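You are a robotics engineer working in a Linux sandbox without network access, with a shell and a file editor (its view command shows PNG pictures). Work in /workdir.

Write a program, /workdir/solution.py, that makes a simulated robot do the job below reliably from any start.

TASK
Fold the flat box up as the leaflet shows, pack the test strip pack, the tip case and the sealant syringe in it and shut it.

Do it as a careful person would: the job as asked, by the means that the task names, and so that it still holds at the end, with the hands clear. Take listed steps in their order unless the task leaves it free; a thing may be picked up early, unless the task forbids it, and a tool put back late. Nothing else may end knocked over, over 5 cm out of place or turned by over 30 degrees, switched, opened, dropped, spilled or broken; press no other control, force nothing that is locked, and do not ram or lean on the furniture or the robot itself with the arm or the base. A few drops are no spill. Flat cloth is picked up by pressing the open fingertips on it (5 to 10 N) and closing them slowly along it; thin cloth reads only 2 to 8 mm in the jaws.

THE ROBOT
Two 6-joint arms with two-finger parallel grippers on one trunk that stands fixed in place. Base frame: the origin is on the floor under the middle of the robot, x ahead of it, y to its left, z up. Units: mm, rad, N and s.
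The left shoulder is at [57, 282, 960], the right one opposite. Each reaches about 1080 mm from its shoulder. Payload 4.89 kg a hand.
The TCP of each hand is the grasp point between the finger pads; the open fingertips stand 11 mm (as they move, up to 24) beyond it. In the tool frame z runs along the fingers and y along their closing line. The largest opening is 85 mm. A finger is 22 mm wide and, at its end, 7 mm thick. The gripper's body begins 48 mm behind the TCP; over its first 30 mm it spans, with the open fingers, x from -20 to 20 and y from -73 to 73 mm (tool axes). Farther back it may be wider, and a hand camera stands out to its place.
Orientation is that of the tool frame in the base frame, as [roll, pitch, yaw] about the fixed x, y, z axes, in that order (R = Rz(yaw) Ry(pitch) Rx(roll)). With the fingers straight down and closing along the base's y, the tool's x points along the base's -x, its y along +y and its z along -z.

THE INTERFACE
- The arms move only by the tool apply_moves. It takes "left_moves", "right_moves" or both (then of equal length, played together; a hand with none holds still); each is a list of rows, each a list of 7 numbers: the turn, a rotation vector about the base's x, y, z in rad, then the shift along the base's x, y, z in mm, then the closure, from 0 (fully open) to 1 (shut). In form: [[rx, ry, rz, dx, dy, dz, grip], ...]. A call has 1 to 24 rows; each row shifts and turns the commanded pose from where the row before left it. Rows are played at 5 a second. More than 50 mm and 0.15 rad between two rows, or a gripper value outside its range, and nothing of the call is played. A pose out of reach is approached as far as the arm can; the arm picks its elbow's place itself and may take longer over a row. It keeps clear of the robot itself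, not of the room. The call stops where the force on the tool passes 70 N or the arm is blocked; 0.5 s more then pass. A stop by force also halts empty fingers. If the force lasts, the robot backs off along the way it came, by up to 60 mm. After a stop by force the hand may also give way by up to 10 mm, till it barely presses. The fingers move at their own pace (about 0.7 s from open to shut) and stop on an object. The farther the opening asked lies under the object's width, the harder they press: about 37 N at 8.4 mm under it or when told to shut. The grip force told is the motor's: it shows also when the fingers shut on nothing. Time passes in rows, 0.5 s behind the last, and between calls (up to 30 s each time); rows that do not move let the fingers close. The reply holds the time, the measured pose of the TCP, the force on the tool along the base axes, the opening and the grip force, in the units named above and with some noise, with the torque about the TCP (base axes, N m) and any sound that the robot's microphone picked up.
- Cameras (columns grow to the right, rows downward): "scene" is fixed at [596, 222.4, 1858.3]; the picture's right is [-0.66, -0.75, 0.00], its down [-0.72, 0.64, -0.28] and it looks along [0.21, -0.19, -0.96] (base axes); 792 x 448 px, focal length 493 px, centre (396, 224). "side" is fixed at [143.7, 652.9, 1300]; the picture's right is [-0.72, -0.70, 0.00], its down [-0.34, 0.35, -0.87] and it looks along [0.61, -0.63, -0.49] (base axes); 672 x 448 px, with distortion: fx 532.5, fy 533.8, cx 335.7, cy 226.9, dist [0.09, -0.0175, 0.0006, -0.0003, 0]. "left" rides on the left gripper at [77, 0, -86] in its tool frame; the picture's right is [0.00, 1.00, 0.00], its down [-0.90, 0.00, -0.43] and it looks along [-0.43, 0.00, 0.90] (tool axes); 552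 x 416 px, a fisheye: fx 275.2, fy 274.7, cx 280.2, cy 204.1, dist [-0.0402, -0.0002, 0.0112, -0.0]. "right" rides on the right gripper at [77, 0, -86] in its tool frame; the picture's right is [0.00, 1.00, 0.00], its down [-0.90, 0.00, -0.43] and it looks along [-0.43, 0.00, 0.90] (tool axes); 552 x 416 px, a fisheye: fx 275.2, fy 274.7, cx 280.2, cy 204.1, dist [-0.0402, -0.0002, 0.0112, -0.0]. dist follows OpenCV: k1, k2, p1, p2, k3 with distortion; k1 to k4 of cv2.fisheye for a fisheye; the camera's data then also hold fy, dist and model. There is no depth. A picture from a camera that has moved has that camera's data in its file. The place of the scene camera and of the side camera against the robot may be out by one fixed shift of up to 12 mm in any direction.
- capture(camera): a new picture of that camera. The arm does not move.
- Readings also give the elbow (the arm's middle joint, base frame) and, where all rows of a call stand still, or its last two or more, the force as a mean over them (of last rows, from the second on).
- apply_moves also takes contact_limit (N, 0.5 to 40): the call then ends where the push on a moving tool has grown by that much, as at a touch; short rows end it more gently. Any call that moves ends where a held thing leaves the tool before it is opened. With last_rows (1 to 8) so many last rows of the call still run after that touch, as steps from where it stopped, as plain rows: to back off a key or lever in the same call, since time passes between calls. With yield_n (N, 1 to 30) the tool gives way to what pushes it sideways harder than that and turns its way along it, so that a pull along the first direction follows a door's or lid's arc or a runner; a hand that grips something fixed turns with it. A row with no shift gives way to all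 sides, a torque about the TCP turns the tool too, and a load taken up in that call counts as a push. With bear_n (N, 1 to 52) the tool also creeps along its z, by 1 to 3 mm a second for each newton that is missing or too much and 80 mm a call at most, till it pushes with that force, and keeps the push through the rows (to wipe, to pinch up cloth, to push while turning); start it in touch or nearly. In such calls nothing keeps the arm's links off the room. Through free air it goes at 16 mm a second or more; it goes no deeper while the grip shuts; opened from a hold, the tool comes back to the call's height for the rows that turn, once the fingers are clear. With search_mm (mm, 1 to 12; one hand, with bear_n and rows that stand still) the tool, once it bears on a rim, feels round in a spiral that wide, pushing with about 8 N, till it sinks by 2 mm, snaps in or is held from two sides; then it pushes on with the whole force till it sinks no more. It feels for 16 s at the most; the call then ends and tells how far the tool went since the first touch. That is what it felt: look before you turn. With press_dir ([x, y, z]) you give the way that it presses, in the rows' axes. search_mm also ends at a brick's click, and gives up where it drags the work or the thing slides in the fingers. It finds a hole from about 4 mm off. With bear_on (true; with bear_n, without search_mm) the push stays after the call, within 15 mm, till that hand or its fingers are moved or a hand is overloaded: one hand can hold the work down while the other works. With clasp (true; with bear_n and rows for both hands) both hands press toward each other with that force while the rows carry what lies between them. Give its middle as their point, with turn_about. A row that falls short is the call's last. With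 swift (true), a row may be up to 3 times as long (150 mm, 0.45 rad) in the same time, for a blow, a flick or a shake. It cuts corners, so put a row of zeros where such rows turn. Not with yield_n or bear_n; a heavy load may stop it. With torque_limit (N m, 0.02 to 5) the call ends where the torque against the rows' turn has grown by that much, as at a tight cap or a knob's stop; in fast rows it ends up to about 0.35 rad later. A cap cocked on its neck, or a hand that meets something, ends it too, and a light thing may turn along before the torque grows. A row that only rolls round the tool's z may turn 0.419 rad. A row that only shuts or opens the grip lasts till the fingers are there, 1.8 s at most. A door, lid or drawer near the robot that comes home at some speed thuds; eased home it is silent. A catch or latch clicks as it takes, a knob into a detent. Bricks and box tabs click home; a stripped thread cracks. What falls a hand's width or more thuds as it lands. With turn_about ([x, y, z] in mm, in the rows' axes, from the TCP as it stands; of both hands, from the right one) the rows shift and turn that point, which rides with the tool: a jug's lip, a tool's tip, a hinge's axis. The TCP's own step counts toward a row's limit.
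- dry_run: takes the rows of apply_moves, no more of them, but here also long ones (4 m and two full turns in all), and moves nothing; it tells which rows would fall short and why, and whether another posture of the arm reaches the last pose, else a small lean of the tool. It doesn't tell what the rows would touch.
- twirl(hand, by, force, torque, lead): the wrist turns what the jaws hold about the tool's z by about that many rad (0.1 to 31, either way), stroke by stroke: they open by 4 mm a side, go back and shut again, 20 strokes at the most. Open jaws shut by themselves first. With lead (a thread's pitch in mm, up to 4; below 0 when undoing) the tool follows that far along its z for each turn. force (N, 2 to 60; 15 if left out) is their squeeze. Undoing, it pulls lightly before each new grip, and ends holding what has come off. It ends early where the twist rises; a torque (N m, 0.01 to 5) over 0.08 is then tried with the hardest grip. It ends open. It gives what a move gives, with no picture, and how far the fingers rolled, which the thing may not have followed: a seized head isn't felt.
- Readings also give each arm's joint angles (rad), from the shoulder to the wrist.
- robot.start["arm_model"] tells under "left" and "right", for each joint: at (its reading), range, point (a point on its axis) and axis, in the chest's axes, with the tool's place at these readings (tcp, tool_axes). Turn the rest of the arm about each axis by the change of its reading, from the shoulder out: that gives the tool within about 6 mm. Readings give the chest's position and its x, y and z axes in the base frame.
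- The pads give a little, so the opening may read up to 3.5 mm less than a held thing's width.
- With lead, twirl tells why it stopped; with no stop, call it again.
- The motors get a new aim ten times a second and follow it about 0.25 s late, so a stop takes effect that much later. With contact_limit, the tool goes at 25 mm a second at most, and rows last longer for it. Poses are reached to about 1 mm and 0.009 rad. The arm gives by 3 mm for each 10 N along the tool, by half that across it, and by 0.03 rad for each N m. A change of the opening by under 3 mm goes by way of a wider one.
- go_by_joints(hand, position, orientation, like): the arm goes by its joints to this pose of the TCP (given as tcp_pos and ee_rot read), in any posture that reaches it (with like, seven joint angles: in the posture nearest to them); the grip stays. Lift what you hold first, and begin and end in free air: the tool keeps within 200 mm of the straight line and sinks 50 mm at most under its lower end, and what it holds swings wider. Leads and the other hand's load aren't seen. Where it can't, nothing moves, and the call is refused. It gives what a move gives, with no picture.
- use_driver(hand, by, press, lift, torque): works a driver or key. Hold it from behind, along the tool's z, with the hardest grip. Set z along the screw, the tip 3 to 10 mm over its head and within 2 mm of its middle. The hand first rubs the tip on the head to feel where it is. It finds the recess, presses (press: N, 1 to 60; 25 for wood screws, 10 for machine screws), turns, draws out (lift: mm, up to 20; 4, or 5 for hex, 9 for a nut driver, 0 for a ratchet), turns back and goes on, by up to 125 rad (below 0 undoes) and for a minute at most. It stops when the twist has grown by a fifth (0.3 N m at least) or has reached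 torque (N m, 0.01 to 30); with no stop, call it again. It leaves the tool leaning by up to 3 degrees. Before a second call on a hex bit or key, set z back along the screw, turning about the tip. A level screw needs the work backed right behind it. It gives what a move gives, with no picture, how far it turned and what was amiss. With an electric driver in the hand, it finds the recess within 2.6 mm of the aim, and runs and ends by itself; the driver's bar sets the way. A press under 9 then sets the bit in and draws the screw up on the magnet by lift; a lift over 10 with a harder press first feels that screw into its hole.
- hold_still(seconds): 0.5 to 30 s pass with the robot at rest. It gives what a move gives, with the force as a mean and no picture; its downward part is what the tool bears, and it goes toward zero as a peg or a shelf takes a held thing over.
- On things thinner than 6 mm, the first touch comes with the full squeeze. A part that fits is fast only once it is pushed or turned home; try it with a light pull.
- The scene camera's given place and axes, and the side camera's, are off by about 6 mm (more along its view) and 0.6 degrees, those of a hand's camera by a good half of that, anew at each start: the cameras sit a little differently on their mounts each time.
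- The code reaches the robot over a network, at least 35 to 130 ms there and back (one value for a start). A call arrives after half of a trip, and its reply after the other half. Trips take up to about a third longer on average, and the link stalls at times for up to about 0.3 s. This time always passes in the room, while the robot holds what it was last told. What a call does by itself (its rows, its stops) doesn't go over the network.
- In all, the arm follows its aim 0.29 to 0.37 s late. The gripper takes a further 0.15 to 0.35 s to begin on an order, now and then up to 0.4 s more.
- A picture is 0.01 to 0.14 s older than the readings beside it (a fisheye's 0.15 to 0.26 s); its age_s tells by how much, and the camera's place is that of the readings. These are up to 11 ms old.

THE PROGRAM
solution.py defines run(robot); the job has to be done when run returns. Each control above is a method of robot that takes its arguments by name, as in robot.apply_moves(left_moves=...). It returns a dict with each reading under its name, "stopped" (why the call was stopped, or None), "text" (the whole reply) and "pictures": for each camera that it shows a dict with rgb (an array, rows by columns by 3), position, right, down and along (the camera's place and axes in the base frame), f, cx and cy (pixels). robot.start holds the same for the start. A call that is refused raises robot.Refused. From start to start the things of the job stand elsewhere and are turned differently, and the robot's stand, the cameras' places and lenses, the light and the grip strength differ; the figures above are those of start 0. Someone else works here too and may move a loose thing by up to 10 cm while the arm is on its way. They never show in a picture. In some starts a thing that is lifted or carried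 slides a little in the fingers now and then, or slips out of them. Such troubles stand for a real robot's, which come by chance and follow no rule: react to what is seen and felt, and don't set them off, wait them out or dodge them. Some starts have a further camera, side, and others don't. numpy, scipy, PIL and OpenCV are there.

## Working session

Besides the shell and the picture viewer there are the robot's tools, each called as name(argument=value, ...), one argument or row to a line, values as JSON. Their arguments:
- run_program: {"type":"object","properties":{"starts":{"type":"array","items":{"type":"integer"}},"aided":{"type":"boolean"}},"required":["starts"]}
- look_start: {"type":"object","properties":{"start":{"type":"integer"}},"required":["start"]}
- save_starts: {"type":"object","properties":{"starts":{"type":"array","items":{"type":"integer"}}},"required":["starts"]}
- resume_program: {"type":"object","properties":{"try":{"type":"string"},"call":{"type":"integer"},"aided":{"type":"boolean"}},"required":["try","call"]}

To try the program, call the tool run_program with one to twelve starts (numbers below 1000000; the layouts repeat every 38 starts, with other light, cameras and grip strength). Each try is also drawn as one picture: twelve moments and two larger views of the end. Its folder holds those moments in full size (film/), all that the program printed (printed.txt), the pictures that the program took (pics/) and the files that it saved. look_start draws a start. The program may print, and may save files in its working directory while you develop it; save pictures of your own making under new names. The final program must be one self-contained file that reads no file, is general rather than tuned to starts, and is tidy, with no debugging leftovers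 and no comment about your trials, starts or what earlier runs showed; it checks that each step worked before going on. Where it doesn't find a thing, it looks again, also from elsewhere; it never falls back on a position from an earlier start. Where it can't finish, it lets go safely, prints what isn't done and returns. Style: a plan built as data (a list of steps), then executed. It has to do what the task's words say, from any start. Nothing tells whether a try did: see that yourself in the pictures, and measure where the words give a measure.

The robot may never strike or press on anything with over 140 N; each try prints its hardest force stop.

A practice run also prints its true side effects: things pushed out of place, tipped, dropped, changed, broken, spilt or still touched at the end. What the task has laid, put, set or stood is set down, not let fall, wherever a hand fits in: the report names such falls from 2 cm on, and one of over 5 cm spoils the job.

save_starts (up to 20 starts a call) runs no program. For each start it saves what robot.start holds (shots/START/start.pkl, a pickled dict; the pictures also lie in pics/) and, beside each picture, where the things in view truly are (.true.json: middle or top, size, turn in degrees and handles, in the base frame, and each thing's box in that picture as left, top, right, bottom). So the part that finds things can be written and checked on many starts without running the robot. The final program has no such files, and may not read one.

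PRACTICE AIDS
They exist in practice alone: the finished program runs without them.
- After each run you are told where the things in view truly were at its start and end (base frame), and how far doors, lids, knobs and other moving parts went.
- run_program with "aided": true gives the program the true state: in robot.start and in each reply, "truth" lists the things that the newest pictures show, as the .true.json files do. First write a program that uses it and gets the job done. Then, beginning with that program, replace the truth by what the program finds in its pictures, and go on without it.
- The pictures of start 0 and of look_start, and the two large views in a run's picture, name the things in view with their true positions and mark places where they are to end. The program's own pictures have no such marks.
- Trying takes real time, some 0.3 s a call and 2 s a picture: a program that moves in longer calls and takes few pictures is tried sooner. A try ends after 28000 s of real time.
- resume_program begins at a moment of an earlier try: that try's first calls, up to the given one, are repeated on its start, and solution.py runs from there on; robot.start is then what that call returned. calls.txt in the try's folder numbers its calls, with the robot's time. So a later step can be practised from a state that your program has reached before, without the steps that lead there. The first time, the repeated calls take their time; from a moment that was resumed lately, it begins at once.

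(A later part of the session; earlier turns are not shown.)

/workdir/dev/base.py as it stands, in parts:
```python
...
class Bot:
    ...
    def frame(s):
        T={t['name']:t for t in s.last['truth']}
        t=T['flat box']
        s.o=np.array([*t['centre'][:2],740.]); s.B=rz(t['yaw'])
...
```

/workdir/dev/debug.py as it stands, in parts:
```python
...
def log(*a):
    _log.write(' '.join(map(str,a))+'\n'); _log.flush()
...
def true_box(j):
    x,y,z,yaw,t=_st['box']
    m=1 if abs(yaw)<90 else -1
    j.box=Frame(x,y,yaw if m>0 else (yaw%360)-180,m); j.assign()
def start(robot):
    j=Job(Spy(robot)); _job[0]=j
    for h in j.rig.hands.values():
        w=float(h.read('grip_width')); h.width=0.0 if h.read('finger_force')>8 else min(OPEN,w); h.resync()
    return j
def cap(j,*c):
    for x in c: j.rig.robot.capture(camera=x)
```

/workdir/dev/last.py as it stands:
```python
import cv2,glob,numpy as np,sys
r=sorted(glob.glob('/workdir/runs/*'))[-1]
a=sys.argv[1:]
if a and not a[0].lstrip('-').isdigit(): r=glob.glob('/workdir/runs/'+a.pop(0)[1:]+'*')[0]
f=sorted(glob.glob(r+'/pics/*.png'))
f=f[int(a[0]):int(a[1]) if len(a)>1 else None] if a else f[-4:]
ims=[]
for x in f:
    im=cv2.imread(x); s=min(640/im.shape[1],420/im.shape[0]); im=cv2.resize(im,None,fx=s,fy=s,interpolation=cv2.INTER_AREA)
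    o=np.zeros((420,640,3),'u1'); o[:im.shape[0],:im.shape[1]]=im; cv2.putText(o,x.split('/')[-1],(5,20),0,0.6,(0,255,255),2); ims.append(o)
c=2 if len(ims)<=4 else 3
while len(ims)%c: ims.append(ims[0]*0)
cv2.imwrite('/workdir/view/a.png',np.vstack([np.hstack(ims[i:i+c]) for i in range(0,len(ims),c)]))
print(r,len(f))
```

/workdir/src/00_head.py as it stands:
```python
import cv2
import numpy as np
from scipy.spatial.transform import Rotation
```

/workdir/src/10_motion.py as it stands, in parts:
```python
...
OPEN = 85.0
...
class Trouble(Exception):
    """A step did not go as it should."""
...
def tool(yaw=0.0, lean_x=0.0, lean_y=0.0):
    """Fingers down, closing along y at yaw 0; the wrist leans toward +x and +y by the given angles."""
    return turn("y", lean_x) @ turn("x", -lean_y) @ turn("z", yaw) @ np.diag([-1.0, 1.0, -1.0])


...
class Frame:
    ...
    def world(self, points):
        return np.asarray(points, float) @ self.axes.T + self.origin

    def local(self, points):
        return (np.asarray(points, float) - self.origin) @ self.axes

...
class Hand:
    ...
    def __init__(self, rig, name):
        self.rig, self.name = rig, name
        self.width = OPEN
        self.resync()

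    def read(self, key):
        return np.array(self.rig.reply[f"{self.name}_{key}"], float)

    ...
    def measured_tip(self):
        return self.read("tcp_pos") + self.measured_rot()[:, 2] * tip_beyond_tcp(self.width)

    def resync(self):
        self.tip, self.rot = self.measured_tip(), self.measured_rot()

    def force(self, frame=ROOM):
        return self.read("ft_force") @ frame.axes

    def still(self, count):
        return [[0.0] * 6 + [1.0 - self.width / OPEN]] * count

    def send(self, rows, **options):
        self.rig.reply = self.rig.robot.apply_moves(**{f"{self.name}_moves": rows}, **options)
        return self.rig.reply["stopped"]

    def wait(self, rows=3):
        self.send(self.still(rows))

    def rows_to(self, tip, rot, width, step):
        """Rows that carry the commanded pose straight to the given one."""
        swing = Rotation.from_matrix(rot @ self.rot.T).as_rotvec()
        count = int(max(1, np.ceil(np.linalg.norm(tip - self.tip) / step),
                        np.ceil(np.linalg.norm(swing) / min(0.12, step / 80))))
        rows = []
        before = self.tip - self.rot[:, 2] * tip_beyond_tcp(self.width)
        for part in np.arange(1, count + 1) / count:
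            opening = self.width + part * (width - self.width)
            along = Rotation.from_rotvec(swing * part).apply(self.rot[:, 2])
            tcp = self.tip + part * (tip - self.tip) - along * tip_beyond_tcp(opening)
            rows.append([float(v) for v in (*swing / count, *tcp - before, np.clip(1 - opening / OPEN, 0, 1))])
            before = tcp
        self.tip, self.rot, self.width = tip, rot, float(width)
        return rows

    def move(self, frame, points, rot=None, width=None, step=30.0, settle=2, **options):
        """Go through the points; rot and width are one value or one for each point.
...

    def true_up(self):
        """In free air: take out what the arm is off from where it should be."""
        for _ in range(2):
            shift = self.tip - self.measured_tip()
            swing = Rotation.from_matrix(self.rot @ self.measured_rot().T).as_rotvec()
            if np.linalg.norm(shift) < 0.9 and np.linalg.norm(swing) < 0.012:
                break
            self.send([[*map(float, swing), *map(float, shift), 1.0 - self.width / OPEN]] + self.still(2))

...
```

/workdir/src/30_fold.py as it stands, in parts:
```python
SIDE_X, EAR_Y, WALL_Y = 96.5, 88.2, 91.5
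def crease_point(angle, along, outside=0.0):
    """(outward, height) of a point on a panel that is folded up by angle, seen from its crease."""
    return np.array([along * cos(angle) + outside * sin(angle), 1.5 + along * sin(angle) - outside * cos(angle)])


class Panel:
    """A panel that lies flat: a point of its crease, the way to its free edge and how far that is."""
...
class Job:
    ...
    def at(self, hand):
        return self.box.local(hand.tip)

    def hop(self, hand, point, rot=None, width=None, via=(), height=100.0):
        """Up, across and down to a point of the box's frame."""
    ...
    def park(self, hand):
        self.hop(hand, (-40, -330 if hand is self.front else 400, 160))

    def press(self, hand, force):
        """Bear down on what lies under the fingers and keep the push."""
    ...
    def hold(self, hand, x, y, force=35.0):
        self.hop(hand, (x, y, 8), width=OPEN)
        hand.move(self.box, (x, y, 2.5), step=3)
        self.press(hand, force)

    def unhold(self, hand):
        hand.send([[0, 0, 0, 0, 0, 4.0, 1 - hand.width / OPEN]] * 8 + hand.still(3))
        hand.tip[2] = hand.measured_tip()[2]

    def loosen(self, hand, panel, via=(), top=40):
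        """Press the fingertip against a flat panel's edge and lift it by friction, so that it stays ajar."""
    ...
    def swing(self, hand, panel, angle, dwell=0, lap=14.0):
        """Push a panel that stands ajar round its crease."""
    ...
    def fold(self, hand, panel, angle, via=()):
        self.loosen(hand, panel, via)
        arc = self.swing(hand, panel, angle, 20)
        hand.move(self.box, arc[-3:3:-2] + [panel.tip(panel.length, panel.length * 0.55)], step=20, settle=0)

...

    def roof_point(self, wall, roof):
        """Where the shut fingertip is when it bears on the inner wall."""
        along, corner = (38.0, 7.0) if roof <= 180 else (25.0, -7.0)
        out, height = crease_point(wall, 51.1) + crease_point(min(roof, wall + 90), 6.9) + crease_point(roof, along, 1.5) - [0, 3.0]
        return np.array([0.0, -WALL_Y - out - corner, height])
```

```bash
cd /workdir && dev/lg 90 | grep -E "FW=|IW=|WT=|runs|stop|short|click"; dev/lg 3
```

```text
/workdir/runs/018_start2 14:43
#7 265s r -1,-188,48 F 2,-7,2 w0 IW=14 WT=16 FW=13 
#8 269s r -1,-153,86 F -0,0,0 w0 WT=1 IW=0 FW=1 
#13 285s r -1,-188,48 F 1,-4,0 w0 box=(637,-91,741,0,0) IW=11 WT=14 FW=17 LFE=89 
#14 289s r -2,-154,86 F 1,-2,-0 w0 IW=9 WT=11 FW=48 
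#15 293s r -1,-210,3 F -0,-1,-0 w0 IW=0 WT=2 FW=20 
#16 296s r 1,-205,1 F -2,-16,6 w0 pack=(616,327,749,-71,0) FW=19 
#17 301s r -1,-187,48 F 1,-1,-0 w0 IW=3 WT=5 FW=36 
#18 306s r -2,-154,87 F -1,-2,2 w0 IW=6 WT=9 FW=54 
#19 309s r -1,-208,5 F 0,-1,1 w0 IW=0 WT=2 FW=23 
#44 367s r 2,-99,93 F -1,-1,-0 w0 box=(637,-91,744,0,2) IW=5 WT=8 BW=2 LBE=90 RBE=91 FW=86 LFE=90 
#45 369s r 2,-85,97 F 1,-2,1 w0 box=(637,-91,747,0,3) IW=7 WT=11 BW=3 LBE=91 RBE=92 FW=90 
#46 371s r 1,-77,93 F -0,-4,2 w0 IW=12 WT=19 
#47 372s r 2,-67,86 F 0,-5,2 w0 box=(637,-90,747,0,3) IW=13 WT=34 BW=4 
#48 374s r 2,-59,77 F 1,-3,1 w0 box=(637,-90,741,0,0) IW=11 WT=47 BW=0 LBE=89 RBE=90 
#49 376s r 2,-54,68 F 1,-3,3 w0 WT=60 
#50 378s r 2,-51,57 F 1,-2,4 w0 IW=18 WT=69 
#52 379s r 2,-51,51 F -0,-2,5 w0 IW=26 WT=72 
#53 381s r 2,-52,45 F -1,-2,7 w0 IW=38 WT=73 
#54 382s r 2,-55,38 F 1,2,4 w0 IW=43 WT=81 FW=89 
#56 384s r 2,-59,34 F 1,6,3 w0 box=(637,-91,741,0,0) WT=90 FW=87 
#57 386s r 2,-65,32 F -2,7,4 w0 box=(637,-92,741,0,0) IW=54 FW=88 LBE=87 RBE=88 
#58 387s r 2,-68,31 F 1,6,6 w0 box=(637,-94,741,0,0) WT=94 IW=58 LBE=85 RBE=86 
#59 388s r 2,-72,31 F -0,6,5 w0 box=(636,-97,741,0,0) WT=97 IW=57 FW=89 LBE=82 RBE=83 
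#61 391s r 1,-76,31 F -2,6,5 w0 box=(636,-101,741,0,0) WT=98 LBE=79 RBE=80 
/workdir/runs/018_start2 14:43
#59 388s r 2,-72,31 F -0,6,5 w0 box=(636,-97,741,0,0) WT=97 IW=57 FW=89 LBE=82 RBE=83 
#60 390s r 1,-74,31 F -0,7,4 w0 box=(636,-99,741,0,0) LBE=81 RBE=82 
#61 391s r 1,-76,31 F -2,6,5 w0 box=(636,-101,741,0,0) WT=98 LBE=79 RBE=80 
```

```bash
cd /workdir && grep -n -E " 37[0-9]\." runs/018_start2/calls.txt | cut -c1-100; python3 - <<'E'
p='src/30_fold.py'; s=open(p).read()
a=s.index("    def roof_point(")
s=s[:a]+'''    def roll_wall(self, hand):
        def tip(roof, width):
            top = min(90.0, 0.72 * (roof - 90))
            along, corner = (36.0, 7.0) if roof <= 180 else (29.0, 0.0)
            out, height = crease_point(91, 51.1) + crease_point(91 + top, 6.9) + crease_point(roof, along, 1.5) - [0, 3.0]
            return np.array([0.0, -WALL_Y - out - corner - width / 2, height])

        hand.move(self.box, [tip(roof, 0) for roof in (150, 165)], step=6)
        for width in (12, 24, 36, 48):
            hand.move(self.box, tip(165, width), width=width, step=3, settle=1)
        for roof in (180, 190, 200, 210, 220, 230):
            hand.move(self.box, tip(roof, 48), step=4)
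        for roof, width in ((230, 38), (235, 28), (250, 20), (265, 12)):
            hand.move(self.box, tip(roof, width), width=width, step=2)
        hand.move(self.box, (0, -88, 22), width=0, step=2, settle=5)

'''
open(p,'w').write(s)
E
cat > dev/t.py <<'E'
def run(robot):
    j=start(robot); true_box(j)
    F,L=j.front,j.rear
    j.roll_wall(F)
    cap(j,'right')
    F.move(j.box,j.at(F),width=40,settle=4)
    j.unhold(L); j.park(L); j.hop(F,(0,-60,150))
    cap(j,'right','side','scene')
E
dev/mk dev/debug.py dev/t.py
```

```text
151:151 370.6 s apply_moves
152:152 372.4 s apply_moves
153:153 374.1 s apply_moves
154:154 375.9 s apply_moves
155:155 377.6 s apply_moves
156:156 377.7 s capture
157:157 379.3 s apply_moves
```

resume_program(
  try="018_start2",
  call=153,
  aided=true,
)

```text
start 2: the program crashed; ended at 398 s after 15 calls; force stops 0; side effects: kit box front is still touched; kit box inner is still touched; kit box right back ear is still touched; kit box left back ear is still touched; picture: runs/019_start2/film.png
truly, at the start (base frame, mm): flat box middle [725.0, -113.0, 741.0], turned 4.0 degrees; test strip pack middle [622.0, 310.0, 749.0], turned -64.0 degrees; flat box inside top [725.0, -112.0, 743.0], turned 4.0 degrees; tip case middle [834.0, -412.0, 750.0], turned 90.0 degrees; sealant syringe middle [583.0, -355.0, 750.0], turned -145.0 degrees; flat box left front ear middle [612.0, -239.0, 741.0], turned to -0.0 degrees (shut 90.0, open 0.0); flat box inner wall middle [738.0, -287.0, 741.0], turned to -0.0 degrees (shut 90.0, open 0.0); flat box left lid wing middle [597.0, 110.0, 741.0], turned to 0.0 degrees (shut 90.0, open 0.0); flat box wall top middle [736.0, -259.0, 741.0], turned to -0.0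 degrees (shut 90.0, open 0.0); flat box front wall middle [734.0, -230.0, 741.0], turned to -0.0 degrees (shut 90.0, open 0.0); flat box left back ear middle [595.0, -6.0, 741.0], turned to 0.0 degrees (shut 90.0, open 0.0); flat box lid middle [709.0, 115.0, 741.0], turned to 0.0 degrees (shut 90.0, open 0.0); flat box lid flap middle [701.0, 223.0, 741.0], turned to 0.0 degrees (shut 90.0, open 0.0); flat box left side middle [604.0, -122.0, 741.0], turned to 0.0 degrees (shut 90.0, open 0.0); flat box back wall middle [717.0, 4.0, 741.0], turned to -0.0 degrees (shut 90.0, open 0.0); flat box right front ear middle [856.0, -222.0, 741.0], turned to -0.0 degrees (shut 90.0, open 0.0)
truly, at the end (base frame, mm): flat box middle [637.0, -90.0, 741.0], turned 0.0 degrees; test strip pack middle [616.0, 328.0, 749.0], turned -71.0 degrees; flat box inside top [637.0, -88.0, 743.0], turned 0.0 degrees; tip case middle [834.0, -412.0, 750.0], turned 90.0 degrees; sealant syringe middle [583.0, -355.0, 750.0], turned -145.0 degrees; flat box wall top middle [637.0, -178.0, 792.0], turned to 97.4 degrees (shut 90.0, open 0.0); flat box inner wall middle [637.0, -163.0, 770.0], turned to 55.3 degrees (shut 90.0, open 0.0); flat box front wall middle [637.0, -181.0, 767.0], turned to 89.1 degrees (shut 90.0, open 0.0); flat box back wall middle [637.0, 28.0, 741.0], turned to 0.1 degrees (shut 90.0, open 0.0); flat box left back ear middle [569.0, -1.0, 766.0], turned to 90.1 degrees (shut 90.0, open 0.0); flat box left front ear middle [570.0, -178.0, 766.0], turned to 89.6 degrees (shut 90.0, open 0.0); flat box right front ear middle [703.0, -178.0, 766.0], turned to 89.6 degrees (shut 90.0, open 0.0); flat box right back ear middle [704.0, -2.0, 766.0], turned to 90.8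 degrees (shut 90.0, open 0.0); flat box left side middle [541.0, -90.0, 767.0], turned to 91.5 degrees (shut 90.0, open 0.0); flat box right side middle [733.0, -89.0, 767.0], turned to 91.5 degrees (shut 90.0, open 0.0); flat box lid middle [636.0, 140.0, 742.0], turned to -0.1 degrees (shut 90.0, open 0.0)
truly, parts that move: flat box left front ear turns from 90 (shut) to 0 (open) degrees: -0 at the start, -0 to 90.1 on the way, 89.6 at the end; flat box inner wall turns from 90 (shut) to 0 (open) degrees: -0 at the start, -0.3 to 55.3 on the way, 55.3 at the end; flat box left lid wing turns from 90 (shut) to 0 (open) degrees: 0 at the start, 0 to 0.1 on the way, 0.1 at the end; flat box wall top turns from 90 (shut) to 0 (open) degrees: -0 at the start, -0 to 97.7 on the way, 97.4 at the end; flat box front wall turns from 90 (shut) to 0 (open) degrees: -0 at the start, -0 to 90.5 on the way, 89.1 at the end; flat box left back ear turns from 90 (shut) to 0 (open) degrees: 0 at the start, 0 to 91.4 on the way, 90.1 at the end; flat box lid turns from 90 (shut) to 0 (open) degrees: 0 at the start, -0.1 to 0 on the way, -0.1 at the end; flat box lid flap turns from 90 (shut) to 0 (open) degrees: 0 at the start, 0 to 0 on the way, 0 at the end
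Traceback (most recent call last):
  File "solution.py", line 341, in run
    j.roll_wall(F)
    ~~~~~~~~~~~^^^
  File "solution.py", line 289, in roll_wall
    hand.move(self.box, tip(roof, width), width=width, step=2)
    ~~~~~~~~~^^^^^^^^^^^^^^^^^^^^^^^^^^^^^^^^^^^^^^^^^^^^^^^^^
  File "solution.py", line 129, in move
    raise Trouble(f"the {self.name} arm {stopped}")
<run_path>.Trouble: the right arm stopped in row 5 (right hand): the held thing left the tool; the commanded pose is now the measured one
```

```bash
cd /workdir && dev/lg 90 | grep -E "=|runs|stop|short|click"; python3 dev/last.py -4
```

```text
/workdir/runs/019_start2 14:48
#1 376s r -1,-57,69 F 2,-1,3 w0 WT=58 
#2 377s r -1,-62,69 F 0,-0,3 w12 IW=10 WT=61 
#3 379s r -1,-68,68 F -1,-1,2 w24 WT=62 
#4 380s r 0,-74,69 F 0,1,4 w36 IW=9 WT=63 
#5 381s r -1,-80,69 F 1,-0,3 w48 IW=8 WT=62 
#6 383s r -0,-77,59 F 1,-1,4 w48 IW=15 WT=70 
#7 385s r -1,-77,53 F 0,0,5 w48 WT=73 IW=22 
#8 386s r -1,-78,47 F -2,0,5 w48 WT=75 IW=30 FW=89 
#9 388s r -0,-80,41 F -1,0,4 w48 WT=81 IW=33 
#10 389s r -0,-81,36 F 1,0,4 w48 WT=90 IW=32 FW=90 
#11 391s r -1,-84,32 F 1,3,2 w49 WT=97 FW=89 
#12 392s r -1,-81,31 F 1,2,3 w39 box=(637,-91,741,0,0) WT=98 IW=33 
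#13 394s r -0,-79,31 F -3,-4,6 w30 IW=37 
#14 397s r -1,-82,26 F 1,-2,1 w22 box=(637,-90,741,0,0) pack=(616,328,749,-71,0) WT=97 IW=55 LBE=90 RBE=91 stopped in row 5 (right hand): the held thing left the tool; the commanded pose is now the meTraceback (most recent call last):
  File "/workdir/dev/last.py", line 13, in <module>
    cv2.imwrite('/workdir/view/a.png',np.vstack([np.hstack(ims[i:i+c]) for i in range(0,len(ims),c)]))
                                      ~~~~~~~~~^^^^^^^^^^^^^^^^^^^^^^^^^^^^^^^^^^^^^^^^^^^^^^^^^^^^^^
    return _nx.concatenate(arrs, 0, dtype=dtype, casting=casting)
           ~~~~~~~~~~~~~~~^^^^^^^^^^^^^^^^^^^^^^^^^^^^^^^^^^^^^^^
ValueError: need at least one array to concatenate
```

View /workdir/view/a.png

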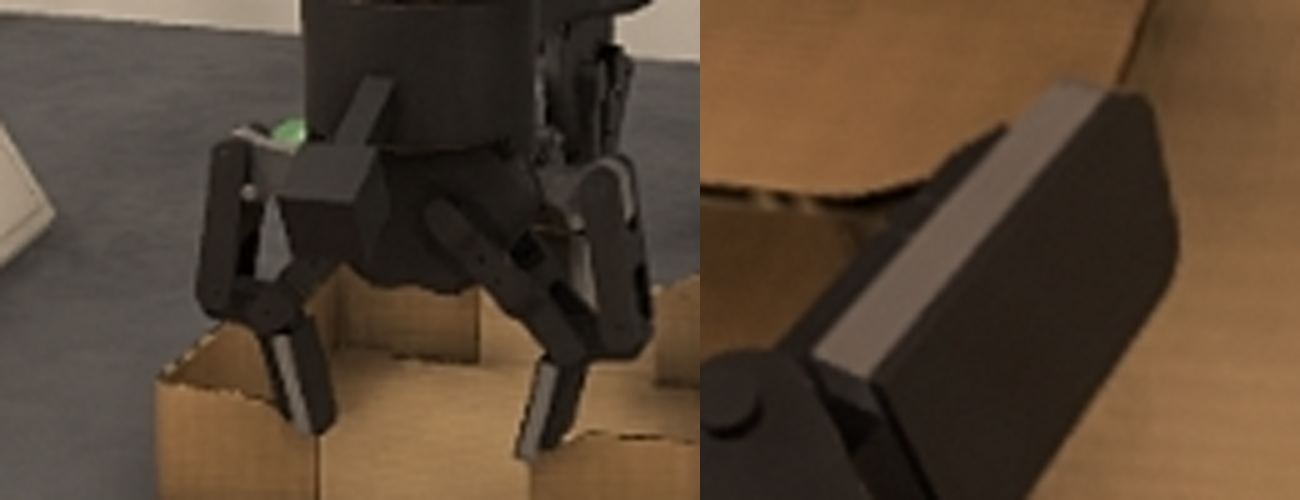

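```bash
cd /workdir && python3 - <<'E'
p='src/10_motion.py'; s=open(p).read()
a=s.index("        rows = []\n        for point, to_rot"); b=s.index("    def true_up")
s=s[:a]+'''        goals = list(zip(frame.world(points), rots, widths))
        for _ in range(5):
            rows, owners = [], []
            for number, (point, to_rot, to_width) in enumerate(goals):
                rows += self.rows_to(point, to_rot.copy(), to_width, step)
                owners += [number] * (len(rows) - len(owners))
            stopped, row = self.play(rows + self.still(settle), **options)
            if not stopped:
                return False
            if "contact_limit" in options and "as much as was asked" in stopped:
                return True
            if "left the tool" not in stopped or self.carrying:
                break
            goals = goals[owners[min(row, len(owners) - 1)]:]
        raise Trouble(f"the {self.name} arm {stopped}")

    def play(self, rows, **options):
        """Send any number of rows; returns why and in which row they were stopped."""
        for first in range(0, len(rows), 24):
            chunk = rows[first:first + 24]
            stopped = self.send(chunk, **options)
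            if stopped:
                told = re.search(r"row (\\d+)", stopped)
                row = min(int(told.group(1)), len(chunk)) - 1 if told else len(chunk) - 1
                self.width = OPEN * (1 - chunk[row][6])
                self.wait()
                self.resync()
                return stopped, first + row
        return None, len(rows)

'''+s[b:]
s=s.replace("        self.width = OPEN\n","        self.width, self.carrying = OPEN, False\n")
open(p,'w').write(s)
s=open('src/00_head.py').read(); open('src/00_head.py','w').write("import re\n\n"+s)
E
dev/mk dev/debug.py dev/t.py
```

```text
(no output)
```

resume_program(
  try="018_start2",
  call=153,
  aided=true,
)

```text
start 2: the program ran to its end; ended at 423 s after 33 calls; force stops 0; side effects: none; picture: runs/020_start2/film.png
truly, at the start (base frame, mm): flat box middle [725.0, -113.0, 741.0], turned 4.0 degrees; test strip pack middle [622.0, 310.0, 749.0], turned -64.0 degrees; flat box inside top [725.0, -112.0, 743.0], turned 4.0 degrees; tip case middle [834.0, -412.0, 750.0], turned 90.0 degrees; sealant syringe middle [583.0, -355.0, 750.0], turned -145.0 degrees; flat box left front ear middle [612.0, -239.0, 741.0], turned to -0.0 degrees (shut 90.0, open 0.0); flat box inner wall middle [738.0, -287.0, 741.0], turned to -0.0 degrees (shut 90.0, open 0.0); flat box left lid wing middle [597.0, 110.0, 741.0], turned to 0.0 degrees (shut 90.0, open 0.0); flat box wall top middle [736.0, -259.0, 741.0], turned to -0.0 degrees (shut 90.0, open 0.0); flat box front wall middle [734.0, -230.0, 741.0], turned to -0.0 degrees (shut 90.0, open 0.0); flat box left back ear middle [595.0, -6.0, 741.0], turned to 0.0 degrees (shut 90.0, open 0.0); flat box lid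 middle [709.0, 115.0, 741.0], turned to 0.0 degrees (shut 90.0, open 0.0); flat box lid flap middle [701.0, 223.0, 741.0], turned to 0.0 degrees (shut 90.0, open 0.0); flat box left side middle [604.0, -122.0, 741.0], turned to 0.0 degrees (shut 90.0, open 0.0); flat box back wall middle [717.0, 4.0, 741.0], turned to -0.0 degrees (shut 90.0, open 0.0); flat box right front ear middle [856.0, -222.0, 741.0], turned to -0.0 degrees (shut 90.0, open 0.0)
truly, at the end (base frame, mm): flat box middle [636.0, -104.0, 741.0], turned 0.0 degrees; test strip pack middle [616.0, 328.0, 749.0], turned -71.0 degrees; flat box inside top [636.0, -102.0, 743.0], turned 0.0 degrees; tip case middle [834.0, -412.0, 750.0], turned 90.0 degrees; sealant syringe middle [583.0, -355.0, 750.0], turned -145.0 degrees; flat box inner wall middle [635.0, -206.0, 804.0], turned to 33.3 degrees (shut 90.0, open 0.0); flat box wall top middle [635.0, -226.0, 785.0], turned to 54.4 degrees (shut 90.0, open 0.0); flat box front wall middle [635.0, -211.0, 762.0], turned to 52.0 degrees (shut 90.0, open 0.0); flat box right front ear middle [724.0, -194.0, 779.0], turned to 88.0 degrees (shut 90.0, open 0.0); flat box left front ear middle [547.0, -192.0, 779.0], turned to 88.0 degrees (shut 90.0, open 0.0); flat box lid flap middle [639.0, 233.0, 742.0], turned to 0.2 degrees (shut 90.0, open 0.0); flat box right side middle [748.0, -105.0, 762.0], turned to 53.6 degrees (shut 90.0, open 0.0); flat box left side middle [524.0, -103.0, 762.0], turned to 53.6 degrees (shut 90.0, open 0.0); flat box right back ear middle [726.0, -15.0, 779.0], turned to 88.0 degrees (shut 90.0, open 0.0); flat box left back ear middle [548.0, -12.0, 779.0], turned to 84.8 degrees (shut 90.0, open 0.0); flat box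 back wall middle [637.0, 13.0, 742.0], turned to 0.0 degrees (shut 90.0, open 0.0)
truly, parts that move: flat box left front ear turns from 90 (shut) to 0 (open) degrees: -0 at the start, -0 to 90.1 on the way, 88 at the end; flat box inner wall turns from 90 (shut) to 0 (open) degrees: -0 at the start, -0 to 63.8 on the way, 33.3 at the end; flat box left lid wing turns from 90 (shut) to 0 (open) degrees: 0 at the start, 0 to 0 on the way, 0 at the end; flat box wall top turns from 90 (shut) to 0 (open) degrees: -0 at the start, -0 to 97.7 on the way, 54.4 at the end; flat box front wall turns from 90 (shut) to 0 (open) degrees: -0 at the start, -0 to 90.5 on the way, 52 at the end; flat box left back ear turns from 90 (shut) to 0 (open) degrees: 0 at the start, 0 to 90.1 on the way, 84.8 at the end; flat box lid turns from 90 (shut) to 0 (open) degrees: 0 at the start, -0.1 to 0 on the way, -0 at the end; flat box lid flap turns from 90 (shut) to 0 (open) degrees: 0 at the start, 0 to 0.2 on the way, 0.2 at the end
```

```bash
cd /workdir && dev/lg 90 | tail -n +14| grep -E "=|runs|stop|short|click"; python3 dev/last.py -4
```

```text
#13 394s r -0,-79,31 F -3,-4,6 w30 IW=37 
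#14 397s r -1,-82,26 F 1,-2,1 w22 box=(637,-90,741,0,0) pack=(616,328,749,-71,0) WT=97 IW=55 LBE=90 RBE=91 stopped in row 5 (right hand): the held thing left the tool; the commanded pose is now the me
#16 399s r -1,-82,26 F -2,-2,2 w22 box=(637,-89,741,0,0) 
#17 401s r -1,-84,25 F -3,3,6 w19 box=(637,-90,741,0,0) IW=63 
#18 403s r 0,-85,25 F -4,6,8 w19 WT=96 IW=64 LBE=89 RBE=90 
#20 405s r 1,-88,22 F 0,1,3 w40 box=(637,-91,741,0,0) IW=54 
#21 408s l -1,88,64 F 0,-0,1 w85 box=(637,-99,741,0,0) IW=52 WT=89 FW=88 LBE=85 RBE=88 LS=89 RS=89 
#22 409s l -2,89,101 F 0,0,-1 w85 LFE=89 
#23 413s l -40,399,160 F 0,0,1 w85 box=(637,-101,741,0,0) IW=55 WT=84 RFE=89 
#26 417s r -1,-89,101 F 1,0,0 w40 box=(636,-104,741,0,0) IW=33 WT=54 FW=52 RFE=88 LFE=88 RS=54 LS=54 
/workdir/runs/020_start2 4
```

View /workdir/view/a.png

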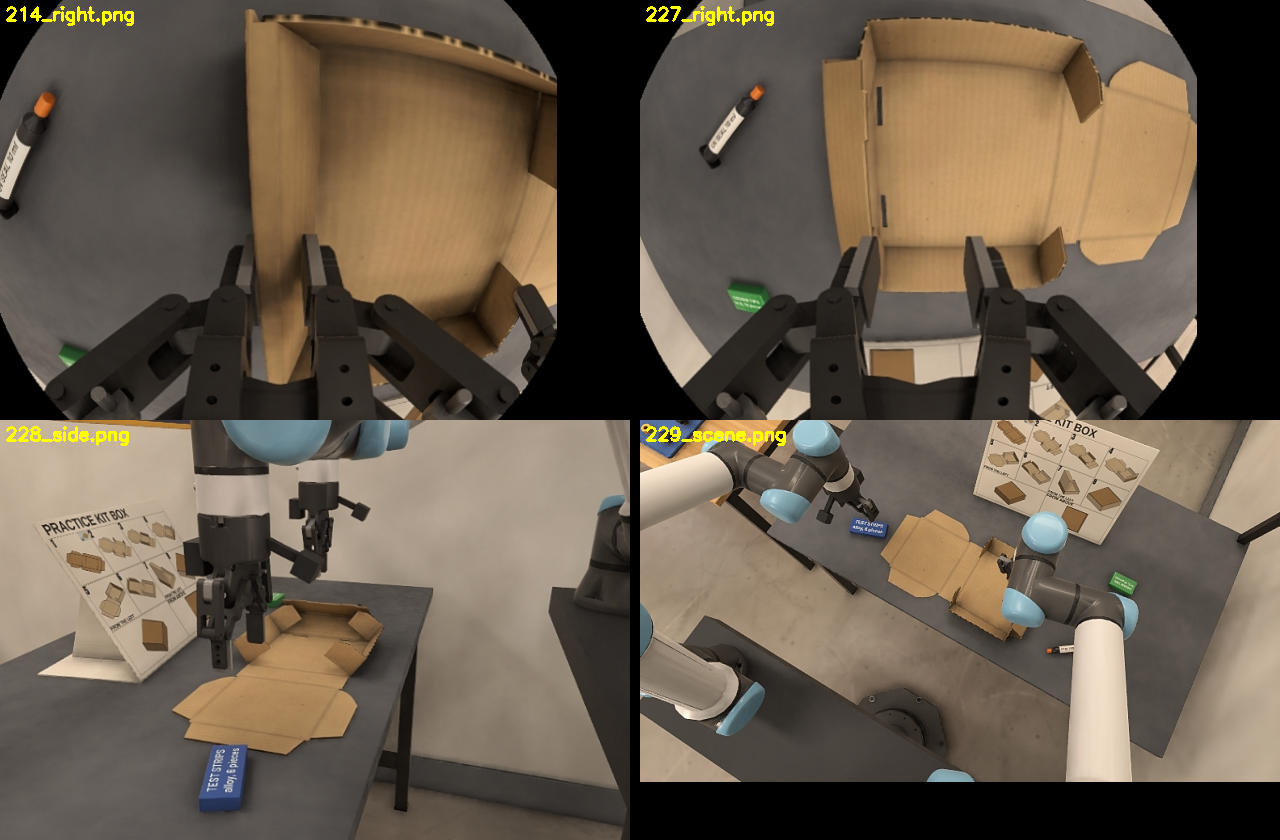

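```bash
cd /workdir && python3 - <<'E'
p='src/30_fold.py'; s=open(p).read()
a=s.index("        for roof in (180, 190")
s=s[:a]+'''        hand.move(self.box, [tip(roof, 48) for roof in (180, 190, 200, 210)], step=4)
        hand.move(self.box, (0, -84.5, 15), step=3)
        for inner, width in ((-61, 36), (-66, 28), (-73, 20), (-81, 12)):
            hand.move(self.box, (0, inner - width / 2, 14), width=width, step=2)
        hand.move(self.box, (0, -88, 14), width=0, step=2, settle=5)

'''
open(p,'w').write(s)
E
dev/mk dev/debug.py dev/t.py
```

```text
(no output)
```

resume_program(
  try="018_start2",
  call=153,
  aided=true,
)

```text
start 2: the program ran to its end; ended at 417 s after 28 calls; force stops 0; side effects: kit box front is still touched; kit box inner is still touched; picture: runs/021_start2/film.png
truly, at the start (base frame, mm): flat box middle [725.0, -113.0, 741.0], turned 4.0 degrees; test strip pack middle [622.0, 310.0, 749.0], turned -64.0 degrees; flat box inside top [725.0, -112.0, 743.0], turned 4.0 degrees; tip case middle [834.0, -412.0, 750.0], turned 90.0 degrees; sealant syringe middle [583.0, -355.0, 750.0], turned -145.0 degrees; flat box left front ear middle [612.0, -239.0, 741.0], turned to -0.0 degrees (shut 90.0, open 0.0); flat box inner wall middle [738.0, -287.0, 741.0], turned to -0.0 degrees (shut 90.0, open 0.0); flat box left lid wing middle [597.0, 110.0, 741.0], turned to 0.0 degrees (shut 90.0, open 0.0); flat box wall top middle [736.0, -259.0, 741.0], turned to -0.0 degrees (shut 90.0, open 0.0); flat box front wall middle [734.0, -230.0, 741.0], turned to -0.0 degrees (shut 90.0, open 0.0); flat box left back ear middle [595.0, -6.0, 741.0], turned to 0.0 degrees (shut 90.0, open 0.0); flat box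 lid middle [709.0, 115.0, 741.0], turned to 0.0 degrees (shut 90.0, open 0.0); flat box lid flap middle [701.0, 223.0, 741.0], turned to 0.0 degrees (shut 90.0, open 0.0); flat box left side middle [604.0, -122.0, 741.0], turned to 0.0 degrees (shut 90.0, open 0.0); flat box back wall middle [717.0, 4.0, 741.0], turned to -0.0 degrees (shut 90.0, open 0.0); flat box right front ear middle [856.0, -222.0, 741.0], turned to -0.0 degrees (shut 90.0, open 0.0)
truly, at the end (base frame, mm): flat box middle [636.0, -78.0, 874.0], turned 0.0 degrees; test strip pack middle [616.0, 328.0, 749.0], turned -71.0 degrees; flat box inside top [636.0, -76.0, 875.0], turned 0.0 degrees; tip case middle [834.0, -412.0, 750.0], turned 90.0 degrees; sealant syringe middle [583.0, -355.0, 750.0], turned -145.0 degrees; flat box inner wall middle [636.0, -146.0, 912.0], turned to 58.5 degrees (shut 90.0, open 0.0); flat box front wall middle [636.0, -169.0, 905.0], turned to 87.4 degrees (shut 90.0, open 0.0); flat box wall top middle [636.0, -166.0, 930.0], turned to 79.2 degrees (shut 90.0, open 0.0); flat box right front ear middle [704.0, -165.0, 905.0], turned to 89.4 degrees (shut 90.0, open 0.0); flat box left front ear middle [568.0, -165.0, 905.0], turned to 89.4 degrees (shut 90.0, open 0.0); flat box lid flap middle [637.0, 256.0, 837.0], turned to -0.0 degrees (shut 90.0, open 0.0); flat box right side middle [734.0, -77.0, 900.0], turned to 88.1 degrees (shut 90.0, open 0.0); flat box left side middle [539.0, -77.0, 899.0], turned to 88.1 degrees (shut 90.0, open 0.0); flat box lid middle [637.0, 150.0, 852.0], turned to -1.6 degrees (shut 90.0, open 0.0); flat box right back ear middle [705.0, 14.0, 895.0], turned to 85.1 degrees (shut 90.0, open 0.0); flat box left back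 ear middle [567.0, 14.0, 895.0], turned to 84.2 degrees (shut 90.0, open 0.0)
truly, parts that move: flat box left front ear turns from 90 (shut) to 0 (open) degrees: -0 at the start, -0 to 90.1 on the way, 89.4 at the end; flat box inner wall turns from 90 (shut) to 0 (open) degrees: -0 at the start, -0 to 67.9 on the way, 58.5 at the end; flat box left lid wing turns from 90 (shut) to 0 (open) degrees: 0 at the start, 0 to 0 on the way, 0 at the end; flat box wall top turns from 90 (shut) to 0 (open) degrees: -0 at the start, -0 to 97.6 on the way, 79.2 at the end; flat box front wall turns from 90 (shut) to 0 (open) degrees: -0 at the start, -0 to 90.5 on the way, 87.4 at the end; flat box left back ear turns from 90 (shut) to 0 (open) degrees: 0 at the start, 0 to 89.7 on the way, 84.2 at the end; flat box lid turns from 90 (shut) to 0 (open) degrees: 0 at the start, -1.6 to 0 on the way, -1.6 at the end; flat box lid flap turns from 90 (shut) to 0 (open) degrees: 0 at the start, 0 to 0 on the way, -0 at the end
```

```bash
cd /workdir && dev/lg 90 | tail -n +7| grep -E "=|runs|stop|short|click"
```

```text
#6 384s r -0,-80,42 F -2,1,5 w48 WT=72 IW=43 
#7 387s r -0,-83,17 F 1,2,4 w48 IW=46 WT=97 
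#8 389s r -0,-77,15 F 1,2,2 w36 IW=47 WT=98 
#9 390s r -0,-79,14 F 1,-2,-0 w30 IW=54 
#10 392s r -0,-81,14 F -0,3,0 w24 pack=(616,328,749,-71,0) IW=62 FW=89 WT=97 LBE=90 
#11 393s r -1,-85,15 F -2,2,2 w23 box=(637,-93,742,0,0) IW=66 WT=94 LBE=87 RBE=87 
#12 395s r -1,-86,14 F -2,3,1 w23 box=(637,-94,742,0,0) IW=68 WT=93 LBE=86 RBE=86 
#14 397s r -0,-87,14 F 0,1,1 w40 box=(637,-94,741,0,0) IW=59 WT=92 LBE=85 
#15 400s l -3,87,65 F 1,-0,-1 w85 box=(637,-97,741,0,0) IW=58 FW=88 WT=90 LBE=84 RBE=85 RS=89 LS=89 
#16 401s l -2,86,99 F 0,0,0 w85 box=(637,-97,742,0,0) WT=89 
#17 405s l -40,401,160 F -1,0,0 w85 box=(636,-101,741,0,0) IW=61 WT=84 RFE=89 LFE=89 
#18 406s l -39,401,160 F -1,0,-0 w85 box=(636,-103,741,0,0) IW=59 WT=82 RS=88 LS=88 
#21 411s r 1,-87,99 F 1,-0,-0 w42 box=(637,-106,821,0,4) IW=58 FW=87 WT=79 BW=-3 
#22 412s r 2,-60,150 F -1,-1,0 w42 box=(639,-79,872,0,3) LID=-2 
#24 415s r -1,-59,149 F -0,-0,-0 w42 box=(636,-77,872,0,3) 
#25 417s r -0,-60,151 F -0,-0,-1 w42 box=(636,-78,874,0,3) 
```

```bash
cd /workdir && cat > dev/t.py <<'E'
def ang(j,*n):
    d={t['name'][9:]:t.get('now') for t in j.rig.reply['truth']}
    return [d.get(x) for x in n]
def run(robot):
    j=start(robot); true_box(j)
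    F,L=j.front,j.rear
    def show(t): log('   >',t,j.box.local(F.measured_tip()),F.force(j.box),F.read('wrist_torque')*1000,F.read('grip_width'),F.read('finger_force'),ang(j,'front wall','wall top','inner wall'))
    show('start')
    for i in range(4): F.wait(10); show('wait')
    cap(j,'right','side')
    p=j.at(F)
    for l in (-4,-8,-4,0,4,0):
        F.move(j.box,p,tool(0,0,l),step=3,settle=5); show(l)
    for i in range(4):
        F.move(j.box,p,width=float(F.read('grip_width'))+3.5,settle=4); show('open')
        F.move(j.box,p,width=0,settle=7); show('shut')
    cap(j,'right','side')
E
dev/mk dev/debug.py dev/t.py
```

```text
(no output)
```

resume_program(
  try="021_start2",
  call=165,
  aided=true,
)

```text
start 2: the program ran to its end; ended at 440 s after 22 calls; force stops 0; side effects: kit box front is still touched; kit box inner is still touched; kit box right back ear is still touched; kit box left back ear is still touched; picture: runs/022_start2/film.png
truly, at the start (base frame, mm): flat box middle [725.0, -113.0, 741.0], turned 4.0 degrees; test strip pack middle [622.0, 310.0, 749.0], turned -64.0 degrees; flat box inside top [725.0, -112.0, 743.0], turned 4.0 degrees; tip case middle [834.0, -412.0, 750.0], turned 90.0 degrees; sealant syringe middle [583.0, -355.0, 750.0], turned -145.0 degrees; flat box left front ear middle [612.0, -239.0, 741.0], turned to -0.0 degrees (shut 90.0, open 0.0); flat box inner wall middle [738.0, -287.0, 741.0], turned to -0.0 degrees (shut 90.0, open 0.0); flat box left lid wing middle [597.0, 110.0, 741.0], turned to 0.0 degrees (shut 90.0, open 0.0); flat box wall top middle [736.0, -259.0, 741.0], turned to -0.0 degrees (shut 90.0, open 0.0); flat box front wall middle [734.0, -230.0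, 741.0], turned to -0.0 degrees (shut 90.0, open 0.0); flat box left back ear middle [595.0, -6.0, 741.0], turned to 0.0 degrees (shut 90.0, open 0.0); flat box lid middle [709.0, 115.0, 741.0], turned to 0.0 degrees (shut 90.0, open 0.0); flat box lid flap middle [701.0, 223.0, 741.0], turned to 0.0 degrees (shut 90.0, open 0.0); flat box left side middle [604.0, -122.0, 741.0], turned to 0.0 degrees (shut 90.0, open 0.0); flat box back wall middle [717.0, 4.0, 741.0], turned to -0.0 degrees (shut 90.0, open 0.0); flat box right front ear middle [856.0, -222.0, 741.0], turned to -0.0 degrees (shut 90.0, open 0.0)
truly, at the end (base frame, mm): flat box middle [636.0, -89.0, 742.0], turned 0.0 degrees; test strip pack middle [616.0, 329.0, 749.0], turned -71.0 degrees; flat box inside top [636.0, -87.0, 743.0], turned 0.0 degrees; tip case middle [834.0, -412.0, 750.0], turned 90.0 degrees; sealant syringe middle [583.0, -355.0, 750.0], turned -145.0 degrees; flat box inner wall middle [636.0, -174.0, 769.0], turned to 104.6 degrees (shut 90.0, open 0.0); flat box front wall middle [636.0, -180.0, 768.0], turned to 90.0 degrees (shut 90.0, open 0.0); flat box wall top middle [636.0, -177.0, 794.0], turned to 75.7 degrees (shut 90.0, open 0.0); flat box back wall middle [636.0, 28.0, 741.0], turned to 0.2 degrees (shut 90.0, open 0.0); flat box right front ear middle [703.0, -177.0, 767.0], turned to 89.6 degrees (shut 90.0, open 0.0); flat box left front ear middle [570.0, -177.0, 767.0], turned to 89.6 degrees (shut 90.0, open 0.0); flat box left back ear middle [569.0, -1.0, 766.0], turned to 91.6 degrees (shut 90.0, open 0.0); flat box right back ear middle [703.0, -1.0, 766.0], turned to 91.7 degrees (shut 90.0, open 0.0); flat box left side middle [540.0, -89.0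, 767.0], turned to 91.5 degrees (shut 90.0, open 0.0); flat box right side middle [732.0, -89.0, 767.0], turned to 91.5 degrees (shut 90.0, open 0.0); flat box lid middle [636.0, 140.0, 742.0], turned to -0.1 degrees (shut 90.0, open 0.0)
truly, parts that move: flat box left front ear turns from 90 (shut) to 0 (open) degrees: -0 at the start, -0 to 90.1 on the way, 89.6 at the end; flat box inner wall turns from 90 (shut) to 0 (open) degrees: -0 at the start, -0 to 110.3 on the way, 104.6 at the end; flat box left lid wing turns from 90 (shut) to 0 (open) degrees: 0 at the start, 0 to 0 on the way, 0 at the end; flat box wall top turns from 90 (shut) to 0 (open) degrees: -0 at the start, -0 to 97.6 on the way, 75.7 at the end; flat box front wall turns from 90 (shut) to 0 (open) degrees: -0 at the start, -0 to 90.5 on the way, 90 at the end; flat box left back ear turns from 90 (shut) to 0 (open) degrees: 0 at the start, 0 to 92 on the way, 91.6 at the end; flat box lid turns from 90 (shut) to 0 (open) degrees: 0 at the start, -0.1 to 0 on the way, -0.1 at the end; flat box lid flap turns from 90 (shut) to 0 (open) degrees: 0 at the start, 0 to 0 on the way, 0 at the end
```

```bash
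cd /workdir && dev/lg 90 | grep -E ">|runs|stop|short|click"; python3 dev/last.py -4
```

```text
/workdir/runs/022_start2 14:54
   > start [ -0.6 -82.   14.2] [-2.   3.2  0.5] [ 390. -190.   20.] 22.5 22.9 [88.8, 93.1, 67.8]
   > wait [ -0.1 -83.1  14.5] [-2.  -1.1  2. ] [470. -10. 210.] 21.0 24.5 [88.7, 88.6, 74.5]
   > wait [ -0.1 -83.2  14.4] [ 0.4 -2.2  2.2] [ 430.  -20. -170.] 20.8 23.4 [88.8, 87.3, 76.3]
   > wait [ -0.2 -83.2  14.3] [ 0.2 -3.1  2.4] [400.  90. -60.] 20.3 23.2 [88.9, 85.9, 78.2]
   > wait [ -0.2 -83.2  14.2] [-1.8 -1.8  2.4] [370. -10. 110.] 19.8 21.8 [88.9, 84.6, 80.1]
   > -4 [  0.4 -83.8  14.6] [ 0.  -6.8  2.5] [-40. 110.  80.] 16.2 26.1 [88.9, 76.5, 93.1]
   > -8 [ -0.1 -84.2  14.7] [-2.2 -5.2  2.5] [-470. -470.   40.] 12.8 26.2 [89.5, 70.3, 104.7]
   > -4 [ -0.3 -84.8  14.4] [ 1.5 -5.   1.9] [-60. -40.  40.] 11.7 22.5 [89.7, 69.7, 107.0]
   > 0 [ -0.4 -84.8  14.2] [-0.2 -6.3  2.5] [90. 30. 60.] 9.1 16.9 [90.0, 69.8, 110.3]
   > 4 [  1.  -83.4  15.5] [ 0.2 -2.7  2. ] [ 600. -190.   70.] 10.7 19.9 [90.5, 70.7, 109.4]
   > 0 [ -0.6 -83.   13.8] [-0.7 -0.1 -0.2] [  20. -430.   70.] 9.1 28.0 [90.3, 70.6, 109.5]
   > open [ -0.7 -83.   13.7] [-0.3  0.3  0. ] [  0. -20. -10.] 11.9 0.0 [90.0, 72.3, 106.5]
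   > shut [ -0.9 -83.1  14.1] [-1.2 -0.8  0.2] [  40. -250.   40.] 8.9 27.4 [90.0, 73.1, 107.1]
   > open [ -1.  -83.1  14. ] [-0.7  0.4  1.3] [  0. -10.  20.] 12.5 0.1 [89.8, 74.0, 104.9]
   > shut [ -1.2 -83.2  14.1] [0.7 0.  5. ] [120. 430.   0.] 9.2 27.8 [90.0, 74.2, 106.1]
   > open [ -0.7 -82.5  13.2] [ 0.   0.2 -0.2] [-10.   0.  20.] 12.4 0.0 [89.9, 74.8, 104.1]
   > shut [ -0.8 -82.9  14.5] [-0.8 -1.7  0.4] [  60. -150.   20.] 9.2 28.0 [90.1, 75.0, 105.3]
   > open [ -0.5 -83.7  14.5] [-0.4  0.2 -0.4] [-20.  30.  30.] 12.2 0.1 [89.9, 75.4, 103.6]
   > shut [ -0.8 -83.3  14.9] [-0.8  2.6  0.5] [190. 340. 100.] 9.6 27.8 [90.0, 75.7, 104.6]
/workdir/runs/022_start2 4
```

View /workdir/view/a.png

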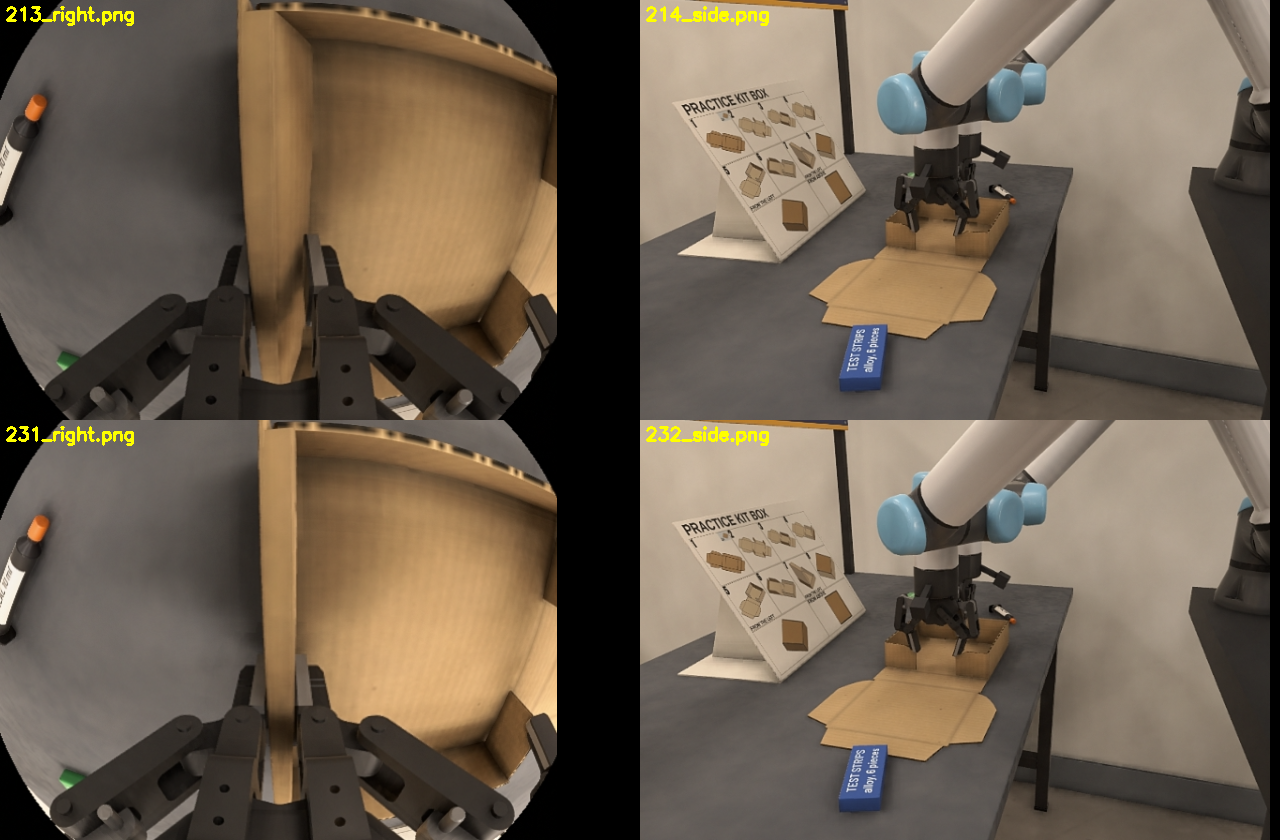

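```bash
cd /workdir
cat > dev/t.py <<'E'
def run(robot):
    j=start(robot); true_box(j)
    F,L=j.front,j.rear
    F.move(j.box,j.at(F),width=30,settle=4)
    j.hop(F,(0,-86,62),width=0,height=75)
    F.move(j.box,(0,-86,55),step=2)
    j.press(F,20); j.unhold(F)
    j.unhold(L); j.park(L); j.hop(F,(0,-60,150)); cap(j,'right','scene'); true_box(j)
    j.hold(F,0,150,45); true_box(j)
    fl=Panel((0,315.6),(0,1),43,12)
    j.fold(L,fl,170)
    for s in (-1,1):
        j.loosen(L,Panel((s*92,240),(s,0),43,11),via=[(s*140,330)])
        p=Panel((s*92,278),(s,0),43,11)
        L.move(j.box,p.tip(47,4))
        arc=j.swing(L,p,160,20,12)
        L.move(j.box,arc[-3:3:-2]+[p.tip(43,25)],step=20,settle=0)
        j.hop(L,(s*140,330,100),tool(-90))
    j.unhold(F)
    cap(j,'side','scene')
E
dev/mk dev/debug.py dev/t.py; tail -2 runs/022_start2/calls.txt
```

```text
186 439.6 s capture
187 439.6 s capture
```

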